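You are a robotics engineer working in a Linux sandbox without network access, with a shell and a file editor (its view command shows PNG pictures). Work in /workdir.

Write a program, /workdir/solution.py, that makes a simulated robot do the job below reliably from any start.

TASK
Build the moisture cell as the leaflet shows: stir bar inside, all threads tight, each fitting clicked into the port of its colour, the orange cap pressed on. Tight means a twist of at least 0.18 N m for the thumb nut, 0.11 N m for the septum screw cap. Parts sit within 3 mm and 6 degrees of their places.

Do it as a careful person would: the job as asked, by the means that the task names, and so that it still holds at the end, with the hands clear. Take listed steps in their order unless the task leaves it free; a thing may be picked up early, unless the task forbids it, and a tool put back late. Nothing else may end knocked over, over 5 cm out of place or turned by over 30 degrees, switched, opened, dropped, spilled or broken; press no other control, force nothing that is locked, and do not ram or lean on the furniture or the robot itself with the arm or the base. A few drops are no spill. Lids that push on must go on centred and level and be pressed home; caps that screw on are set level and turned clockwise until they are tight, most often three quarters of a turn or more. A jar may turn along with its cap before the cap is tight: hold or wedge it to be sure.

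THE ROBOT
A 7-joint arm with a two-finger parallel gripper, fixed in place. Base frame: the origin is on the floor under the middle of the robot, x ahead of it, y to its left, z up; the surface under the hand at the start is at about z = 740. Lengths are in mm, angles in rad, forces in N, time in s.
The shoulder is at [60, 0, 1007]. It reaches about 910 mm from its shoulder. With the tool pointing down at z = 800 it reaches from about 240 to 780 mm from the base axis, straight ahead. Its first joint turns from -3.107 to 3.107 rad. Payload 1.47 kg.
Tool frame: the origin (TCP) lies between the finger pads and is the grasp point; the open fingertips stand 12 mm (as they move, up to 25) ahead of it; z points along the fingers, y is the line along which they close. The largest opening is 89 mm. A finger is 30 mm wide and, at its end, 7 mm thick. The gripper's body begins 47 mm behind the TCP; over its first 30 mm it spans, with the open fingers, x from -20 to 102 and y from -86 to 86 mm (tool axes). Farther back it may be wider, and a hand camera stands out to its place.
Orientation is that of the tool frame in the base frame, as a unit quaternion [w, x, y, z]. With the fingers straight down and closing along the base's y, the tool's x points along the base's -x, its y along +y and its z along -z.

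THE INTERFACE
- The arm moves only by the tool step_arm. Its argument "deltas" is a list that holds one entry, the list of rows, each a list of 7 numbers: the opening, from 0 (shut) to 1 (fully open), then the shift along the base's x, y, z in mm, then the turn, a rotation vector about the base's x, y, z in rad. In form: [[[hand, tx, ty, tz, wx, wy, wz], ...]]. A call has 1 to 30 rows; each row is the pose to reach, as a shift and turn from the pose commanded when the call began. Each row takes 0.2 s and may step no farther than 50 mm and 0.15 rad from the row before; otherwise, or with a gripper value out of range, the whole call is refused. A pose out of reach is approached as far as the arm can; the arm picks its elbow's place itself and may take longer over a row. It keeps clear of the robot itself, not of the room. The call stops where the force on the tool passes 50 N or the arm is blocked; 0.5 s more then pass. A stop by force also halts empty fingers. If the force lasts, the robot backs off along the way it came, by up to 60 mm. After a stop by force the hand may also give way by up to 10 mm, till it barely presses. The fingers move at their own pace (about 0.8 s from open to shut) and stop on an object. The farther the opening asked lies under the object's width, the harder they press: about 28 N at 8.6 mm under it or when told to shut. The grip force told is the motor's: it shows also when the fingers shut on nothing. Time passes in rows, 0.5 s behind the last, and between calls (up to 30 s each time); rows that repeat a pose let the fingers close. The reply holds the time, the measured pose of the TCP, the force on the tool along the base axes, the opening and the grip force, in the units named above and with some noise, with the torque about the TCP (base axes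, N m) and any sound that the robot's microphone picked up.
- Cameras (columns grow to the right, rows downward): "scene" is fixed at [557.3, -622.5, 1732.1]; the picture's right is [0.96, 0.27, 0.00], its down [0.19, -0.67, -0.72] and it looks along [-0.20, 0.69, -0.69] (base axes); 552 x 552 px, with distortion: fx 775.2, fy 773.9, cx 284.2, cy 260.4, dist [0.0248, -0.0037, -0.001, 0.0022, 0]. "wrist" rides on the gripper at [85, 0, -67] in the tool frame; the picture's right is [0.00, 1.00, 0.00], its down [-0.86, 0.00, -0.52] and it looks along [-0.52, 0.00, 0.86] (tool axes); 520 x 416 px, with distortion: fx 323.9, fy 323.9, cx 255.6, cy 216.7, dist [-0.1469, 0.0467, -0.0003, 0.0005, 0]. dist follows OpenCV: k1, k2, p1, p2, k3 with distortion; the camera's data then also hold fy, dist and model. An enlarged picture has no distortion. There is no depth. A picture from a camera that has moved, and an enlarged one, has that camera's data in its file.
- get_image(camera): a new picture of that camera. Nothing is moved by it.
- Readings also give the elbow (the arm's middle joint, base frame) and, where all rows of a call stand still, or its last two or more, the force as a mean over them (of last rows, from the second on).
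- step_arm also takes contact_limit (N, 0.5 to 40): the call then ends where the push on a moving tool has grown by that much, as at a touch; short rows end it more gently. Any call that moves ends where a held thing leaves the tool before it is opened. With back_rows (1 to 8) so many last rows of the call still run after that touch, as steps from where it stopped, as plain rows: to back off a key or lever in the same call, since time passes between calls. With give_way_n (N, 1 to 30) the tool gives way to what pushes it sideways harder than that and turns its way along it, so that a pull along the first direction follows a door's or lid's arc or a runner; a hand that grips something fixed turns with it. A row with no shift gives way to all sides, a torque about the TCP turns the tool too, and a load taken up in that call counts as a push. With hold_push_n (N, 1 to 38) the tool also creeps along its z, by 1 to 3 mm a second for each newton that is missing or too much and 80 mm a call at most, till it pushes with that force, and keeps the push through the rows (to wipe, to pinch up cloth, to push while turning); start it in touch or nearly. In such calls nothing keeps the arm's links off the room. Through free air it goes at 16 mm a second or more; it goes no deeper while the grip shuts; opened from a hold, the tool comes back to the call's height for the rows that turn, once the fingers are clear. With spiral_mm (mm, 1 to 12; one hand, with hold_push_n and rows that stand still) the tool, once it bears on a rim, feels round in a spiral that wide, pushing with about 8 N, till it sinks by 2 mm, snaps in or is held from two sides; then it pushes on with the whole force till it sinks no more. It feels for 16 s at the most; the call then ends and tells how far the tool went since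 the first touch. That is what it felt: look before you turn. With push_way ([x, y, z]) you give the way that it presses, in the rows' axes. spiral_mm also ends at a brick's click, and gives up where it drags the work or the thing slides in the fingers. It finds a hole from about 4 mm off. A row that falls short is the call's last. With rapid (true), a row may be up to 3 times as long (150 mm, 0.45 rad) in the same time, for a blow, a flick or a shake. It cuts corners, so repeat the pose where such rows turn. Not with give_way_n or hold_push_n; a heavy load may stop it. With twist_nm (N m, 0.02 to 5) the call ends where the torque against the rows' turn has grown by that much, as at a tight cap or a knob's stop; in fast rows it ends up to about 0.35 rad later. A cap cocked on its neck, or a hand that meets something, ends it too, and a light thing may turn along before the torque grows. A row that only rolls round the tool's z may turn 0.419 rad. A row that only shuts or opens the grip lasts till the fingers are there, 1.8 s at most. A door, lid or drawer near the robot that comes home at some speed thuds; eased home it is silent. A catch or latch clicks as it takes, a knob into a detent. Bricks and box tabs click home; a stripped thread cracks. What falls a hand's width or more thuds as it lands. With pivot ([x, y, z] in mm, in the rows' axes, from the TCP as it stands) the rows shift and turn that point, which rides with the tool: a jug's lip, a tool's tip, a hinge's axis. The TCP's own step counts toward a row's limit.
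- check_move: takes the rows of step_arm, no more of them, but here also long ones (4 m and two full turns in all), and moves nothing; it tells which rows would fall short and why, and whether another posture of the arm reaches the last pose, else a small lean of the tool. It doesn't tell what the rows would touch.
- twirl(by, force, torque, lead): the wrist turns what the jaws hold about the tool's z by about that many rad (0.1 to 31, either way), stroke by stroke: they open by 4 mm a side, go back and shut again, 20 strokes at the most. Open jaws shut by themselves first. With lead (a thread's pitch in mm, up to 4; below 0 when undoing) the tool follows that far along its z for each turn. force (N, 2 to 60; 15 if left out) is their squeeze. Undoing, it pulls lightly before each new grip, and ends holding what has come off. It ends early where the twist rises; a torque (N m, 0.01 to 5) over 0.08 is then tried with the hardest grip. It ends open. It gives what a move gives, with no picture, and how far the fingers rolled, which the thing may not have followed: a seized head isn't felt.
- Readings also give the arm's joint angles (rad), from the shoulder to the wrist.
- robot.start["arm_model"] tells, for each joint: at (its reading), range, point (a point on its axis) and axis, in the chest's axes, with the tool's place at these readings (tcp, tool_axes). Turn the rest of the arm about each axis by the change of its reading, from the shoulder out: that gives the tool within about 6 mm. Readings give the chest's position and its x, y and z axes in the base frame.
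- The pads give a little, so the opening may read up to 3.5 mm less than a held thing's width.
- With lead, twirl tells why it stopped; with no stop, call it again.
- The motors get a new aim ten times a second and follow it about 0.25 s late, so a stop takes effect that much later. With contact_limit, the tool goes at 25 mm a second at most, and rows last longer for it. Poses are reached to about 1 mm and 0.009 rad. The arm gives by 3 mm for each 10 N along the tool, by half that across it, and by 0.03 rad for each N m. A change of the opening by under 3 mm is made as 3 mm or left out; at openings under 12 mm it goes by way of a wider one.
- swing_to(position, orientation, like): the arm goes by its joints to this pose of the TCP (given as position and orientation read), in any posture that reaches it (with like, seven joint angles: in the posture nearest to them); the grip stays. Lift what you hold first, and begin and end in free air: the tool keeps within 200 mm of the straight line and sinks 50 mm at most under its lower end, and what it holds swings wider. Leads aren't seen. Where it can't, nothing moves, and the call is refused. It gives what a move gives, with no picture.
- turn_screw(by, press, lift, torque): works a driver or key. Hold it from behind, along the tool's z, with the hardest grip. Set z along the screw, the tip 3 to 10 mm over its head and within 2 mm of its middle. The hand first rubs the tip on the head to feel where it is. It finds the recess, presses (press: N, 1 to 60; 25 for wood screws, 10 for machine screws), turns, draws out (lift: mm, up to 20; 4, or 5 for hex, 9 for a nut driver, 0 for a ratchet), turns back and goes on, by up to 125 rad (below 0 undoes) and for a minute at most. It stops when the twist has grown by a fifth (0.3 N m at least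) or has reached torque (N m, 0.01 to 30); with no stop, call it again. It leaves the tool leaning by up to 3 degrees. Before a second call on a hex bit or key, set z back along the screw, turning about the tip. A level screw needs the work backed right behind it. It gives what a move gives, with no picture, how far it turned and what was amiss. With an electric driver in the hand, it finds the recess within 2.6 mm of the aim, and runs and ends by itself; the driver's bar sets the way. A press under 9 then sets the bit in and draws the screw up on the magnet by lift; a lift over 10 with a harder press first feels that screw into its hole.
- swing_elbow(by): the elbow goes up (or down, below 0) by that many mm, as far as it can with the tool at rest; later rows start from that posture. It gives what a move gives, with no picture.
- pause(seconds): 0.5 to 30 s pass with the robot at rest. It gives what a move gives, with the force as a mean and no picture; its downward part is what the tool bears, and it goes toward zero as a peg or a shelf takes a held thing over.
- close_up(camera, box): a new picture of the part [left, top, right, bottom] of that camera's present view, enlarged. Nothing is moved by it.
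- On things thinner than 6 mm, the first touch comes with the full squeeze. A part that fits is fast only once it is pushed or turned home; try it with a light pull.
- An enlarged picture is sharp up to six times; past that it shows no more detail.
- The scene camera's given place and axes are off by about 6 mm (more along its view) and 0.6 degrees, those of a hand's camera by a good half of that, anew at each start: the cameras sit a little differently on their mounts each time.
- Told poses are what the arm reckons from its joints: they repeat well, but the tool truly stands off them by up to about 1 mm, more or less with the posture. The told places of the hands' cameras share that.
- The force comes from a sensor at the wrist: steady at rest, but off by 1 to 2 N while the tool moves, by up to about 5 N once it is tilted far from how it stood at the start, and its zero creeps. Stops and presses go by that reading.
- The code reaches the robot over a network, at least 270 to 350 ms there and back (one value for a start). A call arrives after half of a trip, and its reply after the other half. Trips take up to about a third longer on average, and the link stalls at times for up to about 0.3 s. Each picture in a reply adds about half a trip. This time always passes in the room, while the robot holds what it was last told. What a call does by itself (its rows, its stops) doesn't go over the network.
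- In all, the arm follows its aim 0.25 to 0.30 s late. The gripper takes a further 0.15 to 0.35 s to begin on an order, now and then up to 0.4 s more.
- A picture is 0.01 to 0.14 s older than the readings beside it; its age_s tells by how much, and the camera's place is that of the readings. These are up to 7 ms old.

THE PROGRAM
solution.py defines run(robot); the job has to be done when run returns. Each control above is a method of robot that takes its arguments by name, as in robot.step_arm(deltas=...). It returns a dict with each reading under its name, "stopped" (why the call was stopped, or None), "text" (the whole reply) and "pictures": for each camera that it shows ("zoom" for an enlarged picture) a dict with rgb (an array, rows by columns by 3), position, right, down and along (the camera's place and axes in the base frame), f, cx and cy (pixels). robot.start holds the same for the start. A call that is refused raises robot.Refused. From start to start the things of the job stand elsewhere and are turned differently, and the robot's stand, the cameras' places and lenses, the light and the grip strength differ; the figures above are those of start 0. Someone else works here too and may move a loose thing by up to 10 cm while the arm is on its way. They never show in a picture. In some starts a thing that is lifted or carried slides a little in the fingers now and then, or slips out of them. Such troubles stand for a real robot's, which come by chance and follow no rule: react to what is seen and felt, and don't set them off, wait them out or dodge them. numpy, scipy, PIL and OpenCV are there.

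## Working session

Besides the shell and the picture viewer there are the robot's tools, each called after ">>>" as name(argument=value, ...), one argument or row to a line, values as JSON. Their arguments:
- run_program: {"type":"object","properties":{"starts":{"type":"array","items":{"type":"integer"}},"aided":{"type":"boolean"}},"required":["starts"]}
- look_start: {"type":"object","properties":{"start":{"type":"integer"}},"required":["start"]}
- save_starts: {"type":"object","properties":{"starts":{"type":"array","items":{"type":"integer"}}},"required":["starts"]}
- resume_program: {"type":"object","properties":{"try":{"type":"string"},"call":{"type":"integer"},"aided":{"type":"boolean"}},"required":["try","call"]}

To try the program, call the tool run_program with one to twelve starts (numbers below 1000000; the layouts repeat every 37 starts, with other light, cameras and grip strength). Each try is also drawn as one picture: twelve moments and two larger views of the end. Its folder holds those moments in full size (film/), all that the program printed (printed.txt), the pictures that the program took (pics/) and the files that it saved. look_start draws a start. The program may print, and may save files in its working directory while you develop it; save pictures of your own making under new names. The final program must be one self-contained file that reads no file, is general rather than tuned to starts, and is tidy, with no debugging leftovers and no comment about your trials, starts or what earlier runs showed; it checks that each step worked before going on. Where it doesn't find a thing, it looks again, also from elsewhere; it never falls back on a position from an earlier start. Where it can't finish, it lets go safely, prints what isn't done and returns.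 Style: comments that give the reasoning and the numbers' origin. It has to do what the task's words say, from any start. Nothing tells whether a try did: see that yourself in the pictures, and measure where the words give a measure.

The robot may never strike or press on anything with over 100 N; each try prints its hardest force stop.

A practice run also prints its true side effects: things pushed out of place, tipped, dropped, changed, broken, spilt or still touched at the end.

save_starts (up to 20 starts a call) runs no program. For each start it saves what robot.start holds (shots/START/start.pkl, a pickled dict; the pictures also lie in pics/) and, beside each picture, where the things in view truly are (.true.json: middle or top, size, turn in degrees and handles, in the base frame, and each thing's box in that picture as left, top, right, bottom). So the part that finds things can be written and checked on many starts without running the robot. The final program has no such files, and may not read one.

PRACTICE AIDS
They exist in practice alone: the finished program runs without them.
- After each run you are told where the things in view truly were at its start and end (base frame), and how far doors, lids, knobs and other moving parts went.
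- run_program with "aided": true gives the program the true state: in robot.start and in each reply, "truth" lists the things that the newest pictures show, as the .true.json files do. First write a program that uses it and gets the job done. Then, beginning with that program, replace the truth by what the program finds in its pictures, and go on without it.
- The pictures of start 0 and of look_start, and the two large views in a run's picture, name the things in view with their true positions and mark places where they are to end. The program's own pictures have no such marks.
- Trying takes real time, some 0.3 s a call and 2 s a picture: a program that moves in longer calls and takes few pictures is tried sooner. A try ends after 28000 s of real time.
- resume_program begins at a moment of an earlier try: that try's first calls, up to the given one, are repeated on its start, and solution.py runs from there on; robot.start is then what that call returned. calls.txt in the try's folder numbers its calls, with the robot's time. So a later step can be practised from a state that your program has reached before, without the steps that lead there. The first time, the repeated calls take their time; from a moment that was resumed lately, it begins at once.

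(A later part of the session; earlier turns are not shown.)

```bash
cd /workdir; wc -l src/*; ls runs | tail -15; grep "^#" runs/029_start90/log.txt | cut -c1-220 | tail -40
```

```text
   221 src/10_geometry.py
   304 src/20_vision.py
   146 src/30_kit.py
   269 src/40_arm.py
   165 src/50_bench.py
   249 src/60_finding.py
   316 src/70_grasps.py
   257 src/80_eyes.py
   245 src/85_hands.py
   313 src/90_build.py
  2485 total
028_start88
028_start90
028_start91
029_start112
029_start114
029_start115
029_start118
029_start121
029_start123
029_start124
029_start126
029_start127
029_start129
029_start130
029_start90
# sight lid [-1.13  0.48  0.12] 0.78
# on cell septum [ 0.   -0.07  0.66] [0.68 0.68 0.1  0.07 0.02]
# plan septum screw cap (np.float64(0.9333333333333333), np.float64(1.090811365750701e-09), array([ 0.,  0., -1.]), array([0. , 0. , 5.8]))
# inspect septum screw cap [-0.66 10.92  0.  ] 0.0 0.0
# find septum screw cap 0.75
# plan septum screw cap None
# park septum screw cap
# inspect septum screw cap [ 1.41 -0.16  0.  ] 0.85 0.58
# in hand [ 0.89 -0.06 -0.23] [ 0. -0. -0.] 0.85
# in hand [ 0.76 -0.07 -0.05] [-0. -0.  0.] 0.82
# sight lid [-0.21  0.22  0.11] 0.89
# on cell septum [-0.   -0.06  0.51] [0.69 0.68 0.06 0.06 0.02]
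# plan septum screw cap (np.float64(0.9333333333333333), np.float64(4.0894609498434056e-09), array([ 0.,  0., -1.]), array([0. , 0. , 5.8]))
# inspect septum screw cap [ 0.02 -0.26  0.  ] 0.85 0.58
# in hand [-0.17 -0.   -0.04] [0. 0. 0.] 0.86
# in hand [-0.06 -0.04 -0.06] [ 0.  0. -0.] 0.83
# sight lid [-0.18  0.7   0.18] 0.88
# touch 7.16 [ 0.1   0.2   0.3  -0.06  0.02  0.01]
# twirled 1.13 True
# sight lid [-0.32  0.06  0.19] 0.9
# on cell septum screw cap [ 0.01 -0.01  0.85] [0.57 0.57 0.07 0.06 0.06]
# DONE septum screw cap
# plan drying tube None
# park drying tube
# inspect drying tube [-0.2  -1.11  0.  ] 0.89 0.73
# in hand [ 0.04 -0.16 -0.55] [ 0.    0.01 -0.  ] 0.91
# in hand [-0.02 -0.15 -0.44] [ 0.    0.01 -0.  ] 0.89
# plan drying tube (np.float64(3.2702449195405237), np.float64(2.377404576360815), array([ 0.83,  0.  , -0.56]), array([ 1.,  0., 46.]))
# TROUBLE swing_to was refused: it found no way there; nothing moved
# plan drying tube (np.float64(3.2702449195405237), np.float64(2.377404576360815), array([ 0.83,  0.  , -0.56]), array([ 1.,  0., 46.]))
# TROUBLE swing_to was refused: it found no way there; nothing moved
# plan drying tube (np.float64(3.2702449195405237), np.float64(2.377404576360815), array([ 0.83,  0.  , -0.56]), array([ 1.,  0., 46.]))
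# TROUBLE swing_to was refused: it found no way there; nothing moved
# plan drying tube (np.float64(3.2702449195405237), np.float64(2.377404576360815), array([ 0.83,  0.  , -0.56]), array([ 1.,  0., 46.]))
# TROUBLE swing_to was refused: it found no way there; nothing moved
# plan drying tube (np.float64(3.2702449195405237), np.float64(2.377404576360815), array([ 0.83,  0.  , -0.56]), array([ 1.,  0., 46.]))
# TROUBLE swing_to was refused: it found no way there; nothing moved
# plan drying tube (np.float64(3.2702449195405237), np.float64(2.377404576360815), array([ 0.83,  0.  , -0.56]), array([ 1.,  0., 46.]))
# TROUBLE swing_to was refused: it found no way there; nothing moved
# plan drying tube (np.float64(3.2702449195405237), np.float64(2.377404576360815), array([ 0.83,  0.  , -0.56]), array([ 1.,  0., 46.]))
```

```bash
cd /workdir; cat src/40_arm*; cat src/50_bench*
```

```text
# ---------------------------------------------------------------- the arm

FULL_OPEN = 89.0


class Trouble(Exception):
    """A step went wrong in a way that a fresh attempt may mend."""


def tips_ahead(width):
    """How far the fingertips stand ahead of the TCP: they swing on 55 mm links, from 12 to 25."""
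    return math.sqrt(55 ** 2 - (width / 2 - 8.9) ** 2) - 30


def tool_down(p, yaw, pitch=0.0):
    """Fingers down, the camera's side towards `yaw`; a pitch swings the fingers towards that side."""
    return Pose(p, np.column_stack([heading(yaw), heading(yaw - math.pi / 2), -UP]) @ turn(EY * pitch))


def finger_solids(width):
    tip = tips_ahead(width)
    return [block for side in (-1, 1) for block in (
        Block((-16.5, 16.5), (side * width / 2, side * (width / 2 + 9)), (tip - 45, tip)),
        Block((-16.5, 16.5), (side * (width / 2 + 6), side * (width / 2 + 16)), (tip - 62, tip - 14)),
        Block((-14, 14), (side * (width / 2 + 6), side * (width / 2 + 40)), (tip - 72, tip - 48)))]


def lattice(x, y, z, spacing):
    """Points on the faces of a box."""
    axes = [np.linspace(a, b, max(2, math.ceil(abs(b - a) / spacing) + 1)) for a, b in (x, y, z)]
    points = np.array(list(itertools.product(*axes)))
    return points[((points == points[0]) | (points == points[-1])).any(1)]


# Body, camera, camera bracket and the box on the far side, in tool axes.
HAND_BODY = [((-21, 21), (-50, 50), (-85, -47)), ((-34, 34), (-50, 50), (-155, -95)), ((68, 108), (-15, 15), (-100, -54)),
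             ((35, 68), (-7, 7), (-140, -100)), ((-64, -30), (-21, 21), (-137, -82))]


@functools.cache
def hand_points(width, tight=False):
    """Points on the hand at an opening (whole mm), each with the room that it needs round it.

    For tight places the margins are smaller, and the points closer so that no stud slips between them."""
    tip, points, room = tips_ahead(width), [], []
    for rise in (0, 3, 7, 12, 18, 25, 33, 42, 52, 61):
        # A finger is 7 mm thick at its end and thickens towards its joint; its corners are rounded.
        half = 12.5 if rise == 0 else 15.5
        ring = lattice((-half, half), (width / 2, width / 2 + 7 + 0.42 * rise), (0, 0), 4.5)[::2]
        ring = ring[(np.abs(ring[:, 0]) == half) | (ring[:, 1] == ring[0, 1]) | (ring[:, 1] == ring[-1, 1])
                    | (rise == 0)]
        points.append(ring + UP * (tip - rise))
        room.append(np.full(len(ring), (0.5 + 0.05 * rise) * (0.4 if tight else 1)))
    joint, elbow = np.array([0, width / 2 + 33, tip - 61]), np.array([0, 58 + 0.33 * width, -52 - 0.3 * width])
    link = np.array([joint + (elbow - joint) * t + EX * x for t in np.linspace(0, 1, 6) for x in (-8, 0, 8)])
    finger = np.vstack(points + [link])
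    room = np.concatenate(room + [np.full(len(link), 5.0 if tight else 7.0)])
    body = np.vstack([lattice(*spans, 7.5 if tight else 13) for spans in HAND_BODY])
    return (np.vstack([finger, finger * [1, -1, 1], body]),
            np.concatenate([room, room, np.full(len(body), 3.0 if tight else 7.0)]))


class Linkage:
    """The arm's joints as robot.start describes them; all methods take many postures at once."""

    def __init__(self, start):
        model, chest = start['arm_model'], np.array(start['chest position'])
        self.at = np.array(model['at'])
        self.low, self.high = np.array(model['range']).T
        self.points, self.axes = np.array(model['point']) + chest, unit(model['axis'])
        self.tool = Pose(model['tcp'] + chest, Rotation.from_matrix(np.transpose(model['tool_axes'])).as_matrix())
        self.shoulder = self.points[1]
        # Past these bends the hand would come near the forearm.
        self.low[5], self.high[5] = max(self.low[5], -1.5), min(self.high[5], 2.3)
        self.shunned = []  # postures to which the robot has refused to swing

    def forward(self, q):
        """Tool axes and places, and the joints' points and axes."""
        R, p = np.tile(np.eye(3), (len(q), 1, 1)), np.zeros((len(q), 3))
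        points, axes = [], []
        for k, (point, axis) in enumerate(zip(self.points, self.axes)):
            points.append(R @ point + p)
            axes.append(R @ axis)
            K, a = np.cross(np.eye(3), axis), (q[:, k] - self.at[k])[:, None, None]
            R = R @ (np.eye(3) + np.sin(a) * K + (1 - np.cos(a)) * (K @ K))
            p = points[-1] - R @ point
        return R @ self.tool.R, R @ self.tool.p + p, np.stack(points, 1), np.stack(axes, 1)

    def inverse(self, poses, seed=None):
        """Elbow-up postures for tool poses, and how awkward each is (infinite if out of reach)."""
        want_R, want_p = np.array([pose.R for pose in poses]), np.array([pose.p for pose in poses])
        if seed is None:
            wrist = want_p - 240 * want_R[:, :, 2] - self.shoulder
            q = np.tile([0, 0, 0, 1.7, 0, 1.3, 0.0], (len(poses), 1))
            q[:, 0] = np.arctan2(wrist[:, 1], wrist[:, 0])
            # Roll the hand as it would be rolled after standing the wanted pose upright.
            level = [shortest_turn(pose.axis, -UP) @ pose.R[:, 0] for pose in poses]
            q[:, 6] = wrap(q[:, 0] - [bearing(x) for x in level])
            q[:, 5] -= 1.2 * (want_R[:, :2, 2] * unit(wrist[:, :2])).sum(1)
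        else:
            q = np.tile(np.array(seed, float), (len(poses), 1))
        for k in range(45):
            q = np.clip(q, self.low + 0.06, self.high - 0.06)
            R, p, points, axes = self.forward(q)
            # Lengths count in units of 300 mm, to weigh about as much as angles.
            miss = np.hstack([(want_p - p) / 300, Rotation.from_matrix(want_R @ R.transpose(0, 2, 1)).as_rotvec()])
            J = np.concatenate([np.cross(axes, p[:, None] - points) / 300, axes], 2).transpose(0, 2, 1)
            wish = (np.maximum(self.low + 0.35 - q, 0) - np.maximum(q - self.high + 0.35, 0)) * 0.8
            if seed is None:
                wish[:, 2] -= 0.25 * q[:, 2]
            wish *= k < 35
            grown = J @ J.transpose(0, 2, 1) + np.eye(6) * (0.02 if k < 12 else 0.001)
            step = wish + (J.transpose(0, 2, 1) @ np.linalg.solve(grown, miss[..., None] - J @ wish[..., None]))[..., 0]
            q = q + step * np.minimum(1, 0.4 / np.maximum(np.abs(step).max(1, keepdims=True), 1e-9))
        room = np.minimum(q - self.low, self.high - q).min(1)
        weakest = np.linalg.svd(J, compute_uv=False)[:, -1]
        # Awkward are joints near their ends, a stretched arm, and an elbow far back where no camera sees it.
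        awkward = (8 * np.maximum(0.4 - room, 0) + 25 * np.maximum(0.22 - weakest, 0) + 0.3 * q[:, 2] ** 2
                   + 0.2 * q[:, 4] ** 2 + 6 * np.maximum(-0.55 - q[:, 1], 0))
        for posture in self.shunned:
            awkward += 6 * (np.abs(q - posture)[:, :6].max(1) < 0.25)
        return q, np.where((np.abs(miss).max(1) < 1e-3) & (room > 0.05) & (q[:, 3] > 0.6), awkward, np.inf)

    def pose(self, q):
        R, p, _, _ = self.forward(np.array([q]))
        return Pose(p[0], R[0])

    def give(self, q):
        """How far (mm, rad) the tool yields to each N and N m: as the robot's data say, and by another
        1.2 mrad for each N m on a joint. The joints' share sends a tool that is pushed up outward as well."""
        R, p, points, axes = (a[0] for a in self.forward(np.array([q])))
        J = np.hstack([np.cross(axes, p - points) / 1000, axes]).T
        wrist = linalg.block_diag(R @ np.diag([0.15, 0.15, 0.3]) @ R.T, 0.03 * np.eye(3))
        return wrist + np.diag([1.2] * 3 + [0.0012] * 3) @ J @ J.T

    def limbs(self, q):
        """Balls that enclose the wrist, the forearm and the elbow: centres and radii."""
        R, p, points, _ = (a[0] for a in self.forward(np.array([q])))
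        wrist = [p - R[:, 2] * back for back in (170, 210, 250)]
        forearm = np.linspace(points[5], points[3], 8)
        return np.vstack([wrist, forearm]), np.array([52] * 3 + [62, 62] + [75] * 6)


class Arm:
    """The robot's controls in terms of poses."""

    def __init__(self, robot):
        self.robot, self.reading = robot, robot.start
        self.linkage = Linkage(robot.start)
        self.opening = min(FULL_OPEN, self.reading['width'] + 0.5)
        self.lens = View(robot.start['pictures']['wrist'])
        self.camera_in_tool = self.linkage.tool.inverse() * self.lens.told
        self.mount = Pose()
        self.zero = np.zeros(6)
        self.clicked = False  # whether a click has been heard since this was last reset

    def call(self, control, **arguments):
        try:
            reply = getattr(self.robot, control)(**arguments)
        except self.robot.Refused as refusal:
            raise Trouble(f'{control} was refused: {refusal}') from refusal
        if 'position' in reply:
            self.reading = reply
        self.clicked |= any(line.startswith('heard') and ('snap' in line or 'click' in line)
                            for line in reply['text'].splitlines())
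        return reply

    @property
    def pose(self):
        w, x, y, z = self.reading['orientation']
        return Pose(self.reading['position'], Rotation.from_quat([x, y, z, w]).as_matrix())

    @property
    def posture(self):
        return np.array(self.reading['joint angles'])

    @property
    def width(self):
        return self.reading['width']

    @property
    def wrench(self):
        """Force and torque on the tool, over what the sensor read when it was last known to be free."""
        return np.array([*self.reading.get('mean force', self.reading['wrist_force']), *self.reading['torque']]) - self.zero

    def tare(self):
        self.zero = self.zero + self.wrench

    def rows(self, steps, **options):
        """Runs rows of (shift, turn) from the commanded pose; gives why it stopped, or None."""
        hand = self.opening / FULL_OPEN
        return self.call('step_arm', deltas=[[[hand, *map(float, step)] for step in steps]], **options)['stopped']

    def shift(self, shift, rotvec=(0, 0, 0), stride=30.0, **options):
        """A straight move by so much, `stride` mm a row."""
        move = np.concatenate([shift, rotvec])
        count = max(1, math.ceil(norm(shift) / stride), math.ceil(norm(rotvec) / 0.12))
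        for first in range(0, count, 30):
            stopped = self.rows([move * (k + 1) / count for k in range(min(30, count - first))], **options)
            if stopped:
                return stopped
        return None

    def move(self, pose, stride=30.0, **options):
        now = self.pose
        return self.shift(pose.p - now.p, rotvec_of(pose.R @ now.R.T), stride, **options)

    def settle(self, pose, point=(0, 0, 0), within=0.4):
        """Nudges the tool till a point that rides with it stands over its place.

        Each move ends some 0.3 mm off at random, so small misses are averaged rather than chased."""
        for count in (2, 3, 4):
            miss = pose(point) - self.pose(point)
            if norm(miss * [1, 1, 0.4]) < within * count / 2:
                break
            self.shift(miss if norm(miss) > 1.4 else miss / count)

    def bear(self, force, point):
        """Moves the commanded pose so that the tool pushes straight down through a point with a force."""
        wanted = force * np.concatenate([UP, np.cross(point - self.pose.p, UP) / 1000])
        move = self.linkage.give(self.posture) @ (self.wrench - wanted)
        self.shift(move[:3], move[3:], stride=4.0)

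    def grip(self, opening):
        self.opening = float(np.clip(opening, 0, FULL_OPEN))
        self.rows(np.zeros((2, 6)))

    def swing(self, q, splits=2):
        """Goes to a posture by the joints. A refused swing is halved: its way may have sagged too far."""
        pose = self.linkage.pose(q)
        x, y, z, w = Rotation.from_matrix(pose.R).as_quat().tolist()
        try:
            return self.call('swing_to', position=pose.p.tolist(), orientation=[w, x, y, z], like=q.tolist())['stopped']
        except Trouble:
            if not splits:
                self.linkage.shunned.append(q)
                raise
        return self.swing((self.posture + q) / 2, splits - 1) or self.swing(q, splits - 1)

    def camera_at(self, tool):
        return tool * self.camera_in_tool * self.mount

    def viewpoint(self, point, distance, yaw, pitch=0.0):
        """The tool pose that has a point on the camera's axis, at a distance."""
        camera = self.camera_at(tool_down((0, 0, 0), yaw, pitch))
        return tool_down(point - camera.axis * distance - camera.p, yaw, pitch)

    def look(self, points=None, border=0.0):
        """A picture of the hand camera, enlarged to frame some points with a border (mm) if given."""
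        if points is None:
            picture = self.call('get_image', camera='wrist')['pictures']['wrist']
        else:
            camera, size = self.camera_at(self.pose), self.lens.size
            pixels = self.lens.project(np.atleast_2d(points), camera)
            pad = border * self.lens.focal[0] / max(camera.local(np.atleast_2d(points))[:, 2].mean(), 50)
            # Beyond six times an enlargement shows no more detail.
            half = size / 2 * np.clip(((np.ptp(pixels, axis=0) + 2 * pad) / size).max(), 1 / 6, 1)
            centre = np.clip((pixels.min(0) + pixels.max(0)) / 2, half, size - half)
            box = np.round([*(centre - half), *(centre + half)]).astype(int).tolist()
            picture = self.call('close_up', camera='wrist', box=box)['pictures']['zoom']
        # The camera's told place and the tool's differ by a millimetre or so; all is reckoned from the tool's.
        view = View(picture)
        view.tool = Pose(self.pose.p, view.told.R @ self.camera_in_tool.R.T)
        view.told = view.tool * self.camera_in_tool
        view.camera = view.told * self.mount
        view.fingers = [(finger_solids(self.width), view.tool)]
        return view


# ---------------------------------------------------------------- the bench and moving over it

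BENCH_LEVEL = 740.0


@functools.cache
def husk(kind):
    """Points on the outside of a part, for keeping it clear of other things while it is carried."""
    return np.vstack([solid.edges(np.array([1e4, 0, 0]), 6)[0] for solid in kind.solids])


class Bench:
    """What is known to stand where."""

    def __init__(self, shoulder):
        self.level = BENCH_LEVEL
        self.base, self.leaflet = Thing(BASE), Thing(LEAFLET)
        self.stands = [Thing(kind) for kind in STANDS]
        self.parts = [Thing(kind) for kind in PARTS]
        self.column = Thing(Kind('robot', [Lathe([(-400, 100), (80, 100)])]), Pose(shoulder))

    def things(self):
        every = [self.base, self.leaflet, self.column, *self.stands, *self.parts]
        return [thing for thing in every if thing.pose is not None]

    def part(self, kind):
        return next(thing for thing in self.parts if thing.kind is kind)

    def gaps(self, points, need, skip=(), enough=40.0):
        """The gaps between balls (centres, radii) and all things but those to skip, up to `enough`."""
        need = np.broadcast_to(need, points.shape[:-1]).ravel()
        cloud = points.reshape(-1, 3)
        gaps = np.full(len(cloud), float(enough))
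        for thing in self.things():
            if thing in skip:
                continue
            reach = thing.kind.size + need.max() + enough
            k = np.flatnonzero(np.abs(cloud[:, 0] - thing.middle[0]) < reach)
            k = k[np.abs(cloud[k, 1] - thing.middle[1]) < reach]
            if len(k):
                own = thing.pose.local(cloud[k])
                near = thing.kind.hull.distance(own) - need[k] < gaps[k]
                k, own = k[near], own[near]
            for solid in thing.kind.solids if len(k) else ():
                gaps[k] = np.minimum(gaps[k], solid.distance(own) - need[k])
        return gaps.reshape(points.shape[:-1])

    def room(self, points, need, skip=()):
        return float(self.gaps(points, need, skip).min())

    def shapes(self, skip=()):
        return [(thing.kind.solids, thing.pose) for thing in self.things() if thing not in skip]

    def screens(self, eye, point, radius, skip=()):
        """The things that may hide a ball from the eye."""
        line, need = np.linspace(point, eye, 40), np.linspace(radius, 0, 40) + 5
        return [(thing.kind.solids, thing.pose) for thing in self.things() if thing not in skip
                and (thing.kind.hull.distance(thing.pose.local(line)) < need).any()]

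    def clearance(self, kind, pose):
        """How high over the bench the lowest point of a part is."""
        return pose.p[2] - kind.extent(-pose.R[2]) - self.level

    def resting(self, kind, rest, point, yaw):
        """The pose of a thing that rests on the bench, or in the rack, with its middle over a point."""
        R = turn(UP * yaw) @ turn(EY * TILTS[rest])
        origin = RACK_TOP - kind.grip[1] if rest == 'racked' else 0 if rest == 'upright' else kind.extent(-R[2])
        return kind.placed([*point[:2], self.level + origin + R[2] @ kind.middle], R)


class Pilot:
    """Takes the hand, and what it carries, from place to place without touching anything."""

    def __init__(self, arm, bench):
        self.arm, self.bench, self.linkage = arm, bench, arm.linkage
        self.carried, self.seat = None, None  # the thing in the hand, and its pose in tool axes
        self.blocked = []  # tool poses on the way to which the hand has met something unforeseen

    def gap(self, tool, q=None, width=None):
        """The least gap between the arm, with its load, and the bench or anything on it."""
        points, need = hand_points(round(self.arm.width if width is None else width))
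        if self.carried:
            load = self.seat(husk(self.carried.kind))
            points, need = np.vstack([points, load]), np.concatenate([need, np.zeros(len(load))])
        points = tool(points)
        gap = min(self.bench.room(points, need, (self.carried,)), np.min(points[:, 2] - need) - self.bench.level)
        return gap if q is None else min(gap, self.limb_gap(q))

    def limb_gap(self, q):
        points, need = self.linkage.limbs(q)
        return min(self.bench.room(points, need, (self.carried, self.bench.column)),
                   np.min(points[:, 2] - need) - self.bench.level)

    def clear_way(self, a, b, margin):
        """Whether the straight way between two postures keeps a margin (mm) all along."""
        # No point of the hand moves by more than these many mm for each radian of a joint.
        length = np.abs(b - a) @ [800, 800, 500, 600, 250, 280, 130]
        return all(self.gap(self.linkage.pose(q), q) >= margin
                   for q in np.linspace(a, b, math.ceil(length / 45) + 2))

    def raised(self, q, lift):
        """The posture with the tool lifted, and drawn in if it is far out; None if there is none."""
        tool = self.linkage.pose(q)
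        inward = unit((self.linkage.shoulder - tool.p) * [1, 1, 0])
        postures, awkward = self.linkage.inverse([tool.shifted(UP * lift + inward * pull) for pull in (0, 50, 110)], q)
        return next((posture for posture, cost in zip(postures, awkward) if cost < np.inf), None)

    def headroom(self, tool, margin, width=None):
        """How far the tool has to rise to have a margin all round."""
        return next((lift for lift in range(0, 200, 15) if self.gap(tool.shifted(UP * lift), None, width) >= margin), 0)

    def rise(self, lift):
        if lift and (stopped := self.arm.shift(UP * lift)):
            raise Trouble(f'the hand stopped on its way up ({stopped})')

    def set_jaws(self, opening):
        """Opens or shuts the empty fingers, higher up if they have no room for that here."""
        self.rise(max(self.headroom(self.arm.pose, 8, width) for width in np.linspace(self.arm.width, opening, 4)))
        self.arm.grip(opening)

    def travel(self, goal, posture):
        """Rises straight up till it is clear, swings over, and sinks straight down to the goal.

        It ends in the posture for the goal that is nearest to the one given."""
        arm = self.arm
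        (posture,), _ = self.linkage.inverse([goal], posture)
        if norm(self.linkage.pose(posture).p - goal.p) > 3:
            raise Trouble('a pose is out of reach')
        self.rise(self.headroom(arm.pose, 24))
        drop = self.headroom(goal, 24)
        start, end = arm.posture, self.raised(posture, drop) if drop else posture
        for a, b in itertools.pairwise(self.route(start, posture if end is None else end)):
            # Short swings stay near the way that was checked.
            count = math.ceil(np.max(np.abs(b - a) / [0.9, 0.8, 1.0, 1.0, 1.5, 1.2, 3.2]))
            for q in np.linspace(a, b, count + 1)[1:]:
                if stopped := arm.swing(q):
                    raise Trouble(f'the arm stopped on its way ({stopped})')
        if norm(goal.p - arm.pose.p) > 2 and (stopped := arm.move(goal)):
            raise Trouble(f'the hand stopped on its way down ({stopped})')

    def route(self, start, end):
        """Postures from start to end between which the arm can swing freely, by the lowest way that is clear."""
        room = min(self.gap(self.linkage.pose(q), q) for q in (start, end)) - 3
        # Far out the tool is drawn in as it rises, so a first short lift may have to clear it for that.
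        climbs = ((), (70,), (140,), (240,), (35, 140), (35, 240))
        lifted = functools.cache(lambda k, lift: self.raised((start, end)[k], lift))
        for margin in (20, 10):
            for up, down in sorted(itertools.product(climbs, climbs), key=lambda pair: sum(pair[0] + pair[1])):
                stops = [start, *(lifted(0, lift) for lift in up), *(lifted(1, lift) for lift in down[::-1]), end]
                if all(q is not None for q in stops) and all(
                        self.clear_way(a, b, min(margin, room)) for a, b in itertools.pairwise(stops)):
                    return stops
        raise Trouble('no clear way was found')

    def go_to_any(self, poses):
        """Goes to the easiest of some tool poses, the earlier ones preferred; tells if one was reached."""
        postures, awkward = self.linkage.inverse(poses)
        for k in np.argsort(awkward + 0.4 * np.arange(len(poses))):
            if awkward[k] < 5 and self.gap(poses[k], postures[k]) > 15:
                with contextlib.suppress(Trouble):
                    self.travel(poses[k], postures[k])
                    return True
        return False
```

```bash
cd /workdir; cat src/70_grasps.py
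```

```text
# ---------------------------------------------------------------- choosing a grasp

SPINS = np.arange(24) * math.pi / 12
RISES = (1.2, 4.2, 5.4)  # heights for the fingertips: over the bench, over a stand's foot, over the base's bolts
RING_WALL = 40.7  # a flat pad bridges 3 mm of the ring's inside, so the jaws' middle lies on this radius


def leans(pose):
    """Whether a part lies or slants, rather than standing on one of its ends."""
    return abs(pose.axis[2]) < 0.94


def spun(kind, pose):
    """Poses that can't be told from this one; a leaning part's have their y level, for the jaws to close along."""
    if kind.period:
        return [pose]
    if not leans(pose):
        return [pose * upright((0, 0, 0), spin) for spin in SPINS]
    level = unit(np.cross(UP, pose.axis))
    poses = [Pose(pose.p, np.column_stack([np.cross(y, pose.axis), y, pose.axis])) for y in (level, -level)]
    return poses + [p * Pose(2 * kind.middle, turn(EY * math.pi)) for p in poses if kind in (BAR, SIEVE)]


class Hold:
    """A way to take a part: the tool's pose in the part's frame, and the width between the pads."""

    def __init__(self, tool, width, cost):
        self.tool, self.width, self.cost = tool, width, cost

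    @property
    def coaxial(self):
        return self.tool.axis[2] < -0.999 and norm(self.tool.p[:2]) < 0.5


def pinches(kind, grip, start, end, depth=0.0):
    """Holds across a part's axis that suit the poses at both ends of a move, the best first.

    Each is given by the tool's tilt against that axis and by the place of the fingertips' middle.
    At the end these may reach farther down than usual by `depth`."""
    width, low, high = grip
    stretch = np.outer(np.arange(low + 0.5, high), UP)
    tips = np.array([(side, 0, h) for side in range(-15, 16) for h in np.arange(low - 12, high + 12)], float)
    holds = []
    for tilt in np.arange(-16, 16) * math.pi / 16:
        R = tool_down((0, 0, 0), 0, tilt).R
        fits, cost = np.ones(len(tips), bool), 0.0
        for pose, steepest, extra in ((start, 1.2, 0), (end, 1.6, depth)):
            up = pose.axis[2] if leans(pose) and kind is not LID else np.sign(pose.axis[2])
            down = np.array([math.copysign(math.sqrt(1 - up ** 2), tilt), 0, -up])
            # The lower corner of the fingertips stays 1.2 mm off the bench, or off what the part goes into.
            floor, lean = -low if up == 1 else kind.extent(down), angle_between(R[:, 2], down)
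            fits &= (tips @ down + 14 * abs(R[:, 0] @ down) <= floor + extra - 1.2) & (lean < steepest)
            # With the camera under a level hand, the picture hardly tells how far ahead a port is.
            cost += 0.8 * lean ** 2 + 0.5 * (lean > 0.1) + 1.0 * (R[:, 0] @ down > 0.7)
        across, _, ahead = np.moveaxis((stretch - tips[fits, None]) @ R, -1, 0)
        # The pads' flat is 26 wide and 36 long. A hold is the surer, the longer their line of touch is and the
        # farther it keeps from the fingertips.
        touch = (np.abs(across) < 13) & (ahead < 0) & (ahead > -36)
        length = np.maximum(touch.sum(1), 0.1)
        cost = (cost + 14 / length + 0.07 * np.abs((across * touch).sum(1) / length) + 0.01 * (ahead < -25).sum(1)
                + 0.25 * np.maximum(5 + (ahead * touch).sum(1) / length, 0))
        taken = set()
        for tip, price in sorted(zip(tips[fits][length >= 4], cost[length >= 4]), key=lambda pair: pair[1]):
            cell = round(tip[0] / 5), (tip[2] - low) // 5
            if cell not in taken:
                taken.add(cell)
                holds.append(Hold(Pose(tip - R[:, 2] * tips_ahead(width), R), width, price))
    if kind is RING:
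        holds = [Hold(hold.tool.shifted(EY * y), width, hold.cost) for hold in holds for y in (RING_WALL, -RING_WALL)
                 if abs(hold.tool(UP * tips_ahead(width))[0]) < 9]
    if kind is GLASS:  # it is large enough to meet the gripper's body
        points = hand_points(width + 4, True)[0]
        holds = [hold for hold in holds if kind.solids[0].distance(hold.tool(points)).min() > 1]
    if kind is LID:
        holds = [Hold(upright((0, 0, 0), spin) * hold.tool, width, hold.cost) for hold in holds for spin in SPINS]
    return sorted(holds, key=lambda hold: hold.cost)


def end_holds(kind):
    """Holds on the two ends of a part that lies where the fingers don't fit beside it.

    The jaws may close askew, as long as the line between the two touches stays in the pads' friction cone."""
    points, holds = husk(kind), []
    for askew in (0, 0.2, -0.2, 0.35, -0.35):
        frame = turn(EX * askew)
        along = points @ frame[:, 2]
        first, last = (points[np.abs(along - end) < 0.3].mean(0) * [0, 1, 1] for end in (along.min(), along.max()))
        width, middle = np.ptp(along), (first + last) / 2
        if width > FULL_OPEN - 10 or angle_between(last - first, frame[:, 2]) > 0.3:
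            continue
        for way, lean, side, rise in itertools.product((1, -1), (0, 0.25, -0.25), (0, 5, -5, 10, -10), RISES):
            R = frame @ np.column_stack([way * EY, way * UP, EX]) @ turn(EY * lean)
            tip = middle + frame @ [kind.radius - rise - 14 * abs(math.sin(lean)), side, 0]
            depth = (tip - middle) @ R[:, 2]
            if depth > 2.5:
                cost = 2 + 0.08 * abs(side) + 8 / depth + 2 * abs(askew)
                holds.append(Hold(Pose(tip - R[:, 2] * tips_ahead(width), R), width, cost))
    return holds


class Approach:
    """The hand at one end of a move: the part's pose as it is spun for that, the posture and the opening."""

    def __init__(self, pose=None, posture=None, opening=0.0, cost=math.inf):
        self.pose, self.posture, self.opening, self.cost = pose, posture, opening, cost


class Site:
    """One end of a move: a part's pose, the things that the hand may come near there, and the gaps
    beside each pad that are tried, the widest first."""

    def __init__(self, pilot, kind, pose, skip, spares):
        self.pilot, self.pose, self.poses, self.skip, self.spares = pilot, pose, spun(kind, pose), skip, spares
        self.reached = {}
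        self.tight = False  # whether the hand makes do with smaller margins

    def postures(self, hold):
        """Postures and their awkwardness for each spin; holds with one tilt differ too little to matter."""
        key = hold.tool.R.round(2).tobytes(), round(hold.tool.p[1] / 30)
        if key not in self.reached:
            self.reached[key] = self.pilot.linkage.inverse([pose * hold.tool for pose in self.poses])
        return self.reached[key]

    def over_bench(self, tools, opening):
        """At which of some tool poses the whole hand stays over the bench."""
        points, need = hand_points(round(opening), self.tight)
        return np.array([np.min(tool(points)[:, 2] - need) for tool in tools]) > self.pilot.bench.level - 0.5

    def tightness(self, tools, opening):
        """The price of coming straight down to each tool pose: infinite where the hand would touch."""
        bench, (points, need) = self.pilot.bench, hand_points(round(opening), self.tight)
        points = np.array([tool(points) for tool in tools])
        gap = np.where(self.over_bench(tools, opening), 5.0, -1.0)
        for other in self.pilot.blocked:
            gap[[norm(tool.p - other.p) < 7 and np.abs(tool.R - other.R).max() < 0.15 for tool in tools]] = -1
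        for lift in (0, 4, 20, 45):
            free = gap > 0
            if free.any():
                found = bench.gaps(points[free] + UP * lift, need, self.skip, 5).min(1)
                # What lies just under the fingertips does no harm, so only a touch counts at the very end.
                gap[free] = np.minimum(gap[free], found if lift else np.where(found > 0, 5, -1))
        return np.where(gap > 0, 0.12 * (5 - gap) ** 2, np.inf)

    def approach(self, hold, budget=12.0):
        """The cheapest approach with a hold; its cost is infinite if none is within the budget."""
        tools, (postures, awkward) = [pose * hold.tool for pose in self.poses], self.postures(hold)
        best = Approach()
        for spare in self.spares:
            opening, costs = min(hold.width + 2 * spare, FULL_OPEN), awkward + 0.2 * (self.spares[0] - spare)
            worth = np.flatnonzero(costs < min(budget, best.cost - 0.1))
            if len(worth):
                costs[worth] += self.tightness([tools[k] for k in worth], opening)
            for k in sorted(worth[costs[worth] < min(budget, best.cost)], key=costs.__getitem__):
                (posture,), (exact,) = self.pilot.linkage.inverse([tools[k]], postures[k])
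                # The fingers need their room when shut on the part, too: a neighbour may stand between them.
                if (exact < awkward[k] + 1.5 and self.pilot.limb_gap(posture) > 0
                        and self.tightness([tools[k]], hold.width)[0] < np.inf):
                    best = Approach(self.poses[k], posture, opening, costs[k])
                    break
        return best


def source(pilot, thing):
    return Site(pilot, thing.kind, thing.pose, (thing,), (7, 5, 3.5))


def destination(pilot, thing, goal, hosts=()):
    return Site(pilot, thing.kind, goal, (thing, *hosts), (5, 3.2))


def best_hold(holds, start, end, budget=12.0):
    """The cheapest of some holds that works at both sites, with the approach at the first; or None."""
    best = None
    for hold in holds:
        if hold.cost > budget:
            break
        if hold.cost + start.postures(hold)[1].min() + end.postures(hold)[1].min() < budget:
            cost = hold.cost + end.approach(hold, budget - hold.cost).cost
            taking = start.approach(hold, budget - cost) if cost < budget else Approach()
            if taking.pose:
                best, budget = (hold, taking), cost + taking.cost - 0.25  # only a clear gain is worth more search
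    return best


def holds_for(kind, pose, goal):
    """The holds with which a part may be built in: threads are turned about the tool's axis, and the soft ring
    keeps its shape only between upright pads."""
    holds = pinches(kind, kind.grip, pose, goal)
    if kind in (NUT, SCREW_CAP):
        return [hold for hold in holds if hold.coaxial]
    return [hold for hold in holds if kind is not RING or hold.tool.axis[2] < -0.999]


def free_spots(pilot, finder, thing):
    """Points on the bench in easy reach that have much room round them, the best first."""
    bench, shoulder = pilot.bench, pilot.linkage.shoulder * [1, 1, 0]
    points = np.array([shoulder + heading(a) * r + UP * (bench.level + 10)
                       for r in range(380, 661, 20) for a in np.arange(0, 2 * math.pi, 20 / r)])
    points = points[[finder.inside(point) > thing.kind.radius + 50 for point in points]]
    room = bench.gaps(points, 0, (thing,), 130)
    merit = room - 0.05 * np.linalg.norm(points - thing.middle, axis=1) - 0.1 * np.abs(
        np.linalg.norm((points - shoulder)[:, :2], axis=1) - 500)
    spots = []
    for k in np.argsort(-merit):
        if room[k] > norm(thing.kind.hull.half[:2]) + 25 and all(norm(points[k] - spot) > 110 for spot in spots):
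            spots.append(points[k])
    return spots[:4]


def ways_out(pilot, thing, rest, tight=False, fall=0.0):
    """Holds, each with its approach, by which a part can be lifted and let go `fall` mm over such a rest on the
    bench; the best first."""
    kind, start = thing.kind, source(pilot, thing)
    start.tight = tight
    end = destination(pilot, thing, pilot.bench.resting(kind, rest, (0, 0), 0).shifted(UP * fall))
    grip = GLASS_FOOT if kind is GLASS and thing.pose.axis[2] < -0.7 else kind.grip
    holds = pinches(kind, grip, thing.pose, end.pose, fall + grip[1] * (rest == 'upright'))
    if rest == 'lying' and abs(thing.pose.axis[2]) < 0.5:
        holds += end_holds(kind)
    ways, budget = [], 14.0
    for hold in sorted(holds, key=lambda hold: hold.cost):
        if hold.cost < budget and end.over_bench([pose * hold.tool for pose in end.poses[:4]], hold.width + 6).any():
            if (taking := start.approach(hold, budget - hold.cost)).pose:
                ways.append((hold, taking))
                budget = min(budget, hold.cost + taking.cost + 1.5)
    return sorted(ways, key=lambda way: way[0].cost + way[1].cost)


def parking_rests(thing):
    """How a part may be put down. One that is upside down has to be laid on its side first."""
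    kind, up = thing.kind, thing.pose.axis[2]
    if kind in (RING, LID):
        return ('upright',)
    stands = kind.rests[0] == 'upright' and up > (-0.7 if kind in (GLASS, NUT, SCREW_CAP) else 0.7)
    return ('upright', 'lying') if stands else ('lying',)


def parking(pilot, finder, thing):
    """The approach to a pose on the open bench from which a part is easy to take, with the hold and the
    approach that lift it from where it is; or None."""
    for rest, fall, tight in itertools.product(parking_rests(thing), (0, 6, 12), (False, True)):
        # Fingers that turn a squat part over can't set it quite down, so they let it go a little over the bench.
        if fall and abs(angle_between(thing.pose.axis, UP) - TILTS[rest]) < 0.7:
            continue
        ways = ways_out(pilot, thing, rest, tight, fall)[:8]
        for spot in free_spots(pilot, finder, thing) if ways else ():
            # A lying part is easiest to stand up when its lower end points away from the robot.
            inward = bearing(pilot.linkage.shoulder - spot)
            for yaw in inward + np.array([0, 0.7, -0.7, 1.4, -1.4]) if rest == 'lying' else [thing.pose.yaw]:
                pose = pilot.bench.resting(thing.kind, rest, spot, yaw).shifted(UP * fall)
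                end = destination(pilot, thing, pose)
                for hold, taking in ways:
                    if (placing := end.approach(hold, 2.5)).pose:
                        return placing, hold, taking
    return None


def slides(pilot, finder, thing):
    """Shifts by which a part can be slid over the bench without meeting anything, into the most room first."""
    bench, points, ranked = pilot.bench, thing.pose(husk(thing.kind)), []
    touching = min(bench.room(points, 0, (thing,)), 0) - 0.7
    # A lying part has to be pushed nearly along its axis, or it would roll away.
    ways = [(bearing(thing.pose.axis) + end + askew, abs(askew)) for end in (0, math.pi)
            for askew in np.linspace(-0.6, 0.6, 13)] if leans(thing.pose) else [(spin, 0) for spin in SPINS]
    ways += [(bench.base.pose.yaw + spin, 0.7) for spin in SPINS[::6]]
    for (yaw, askew), distance in itertools.product(ways, (30, 50, 70, 100)):
        shift = heading(yaw) * distance
        path = np.array([points + shift * share for share in np.linspace(0, 1, distance // 4)])
        if bench.room(path, 0, (thing,)) > touching and finder.inside(thing.middle + shift) > 40:
            gaps = bench.gaps(path[-1], 0, (thing,), 30)
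            ranked.append((0.1 * distance + 10 * askew - gaps.mean() - gaps.min() / 2, shift))
    return [shift for _, shift in sorted(ranked, key=lambda pair: pair[0])]


def pushers(pilot, thing, way):
    """Poses of the shut fingers from which a finger's back meets a part low down when they move along a way."""
    points, across, hand = thing.pose(husk(thing.kind)), np.cross(UP, way), hand_points(0)[0]
    # A finger's back slopes by 0.4 rad. Unless it is rolled upright, it meets a standing part at the top and tips it.
    for roll, lean, facing in itertools.product((0, 0.45) if leans(thing.pose) else (0.45, 0), (0, 0.2, -0.2), (1, -1)):
        R = turn(-across * roll) @ tool_down((0, 0, 0), bearing(way) + facing * math.pi / 2, lean).R
        nose = way + UP * (roll - 0.4)
        rear = points[points @ nose < np.min(points @ nose) + 2].mean(0)
        for side, rise in itertools.product((0, 5, -5, 9, -9, 12, -12), RISES):
            tip = rear + across * side
            tip[2] = pilot.bench.level + rise + 14 * abs(math.sin(lean)) + 7 * math.sin(roll)
            if (rear - tip) @ R[:, 2] > -1:
                continue
            for back in range(12, 60, 4):
                tool = Pose(tip - way * back - R[:, 2] * tips_ahead(0), R)
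                own = thing.pose.local(np.vstack([tool(hand) + UP * lift for lift in (0, 20, 45)]))
                if min(solid.distance(own).min() for solid in thing.kind.solids) > 3:
                    yield tool
                    break


def shoving(pilot, finder, thing):
    """For a part that no grasp can reach: the tool pose of the shut fingers just behind it, its posture, and the
    shift that pushes the part into the open; or None."""
    site, hopeless = source(pilot, thing), set()
    site.tight = True
    for shift in slides(pilot, finder, thing):
        way = round(bearing(shift), 2)
        if way in hopeless:
            continue
        hopeless.add(way)
        for tool in pushers(pilot, thing, unit(shift)):
            if site.tightness([tool], 0)[0] < np.inf:
                hopeless.discard(way)
                tools = [tool.shifted(shift * share) for share in np.linspace(0, 1, 6)]
                if site.tightness(tools, 0).max() < np.inf:
                    postures, awkward = pilot.linkage.inverse(tools)
                    if awkward.max() < 5 and all(pilot.limb_gap(posture) > 0 for posture in postures):
                        return tool, postures[0], shift
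    return None
```

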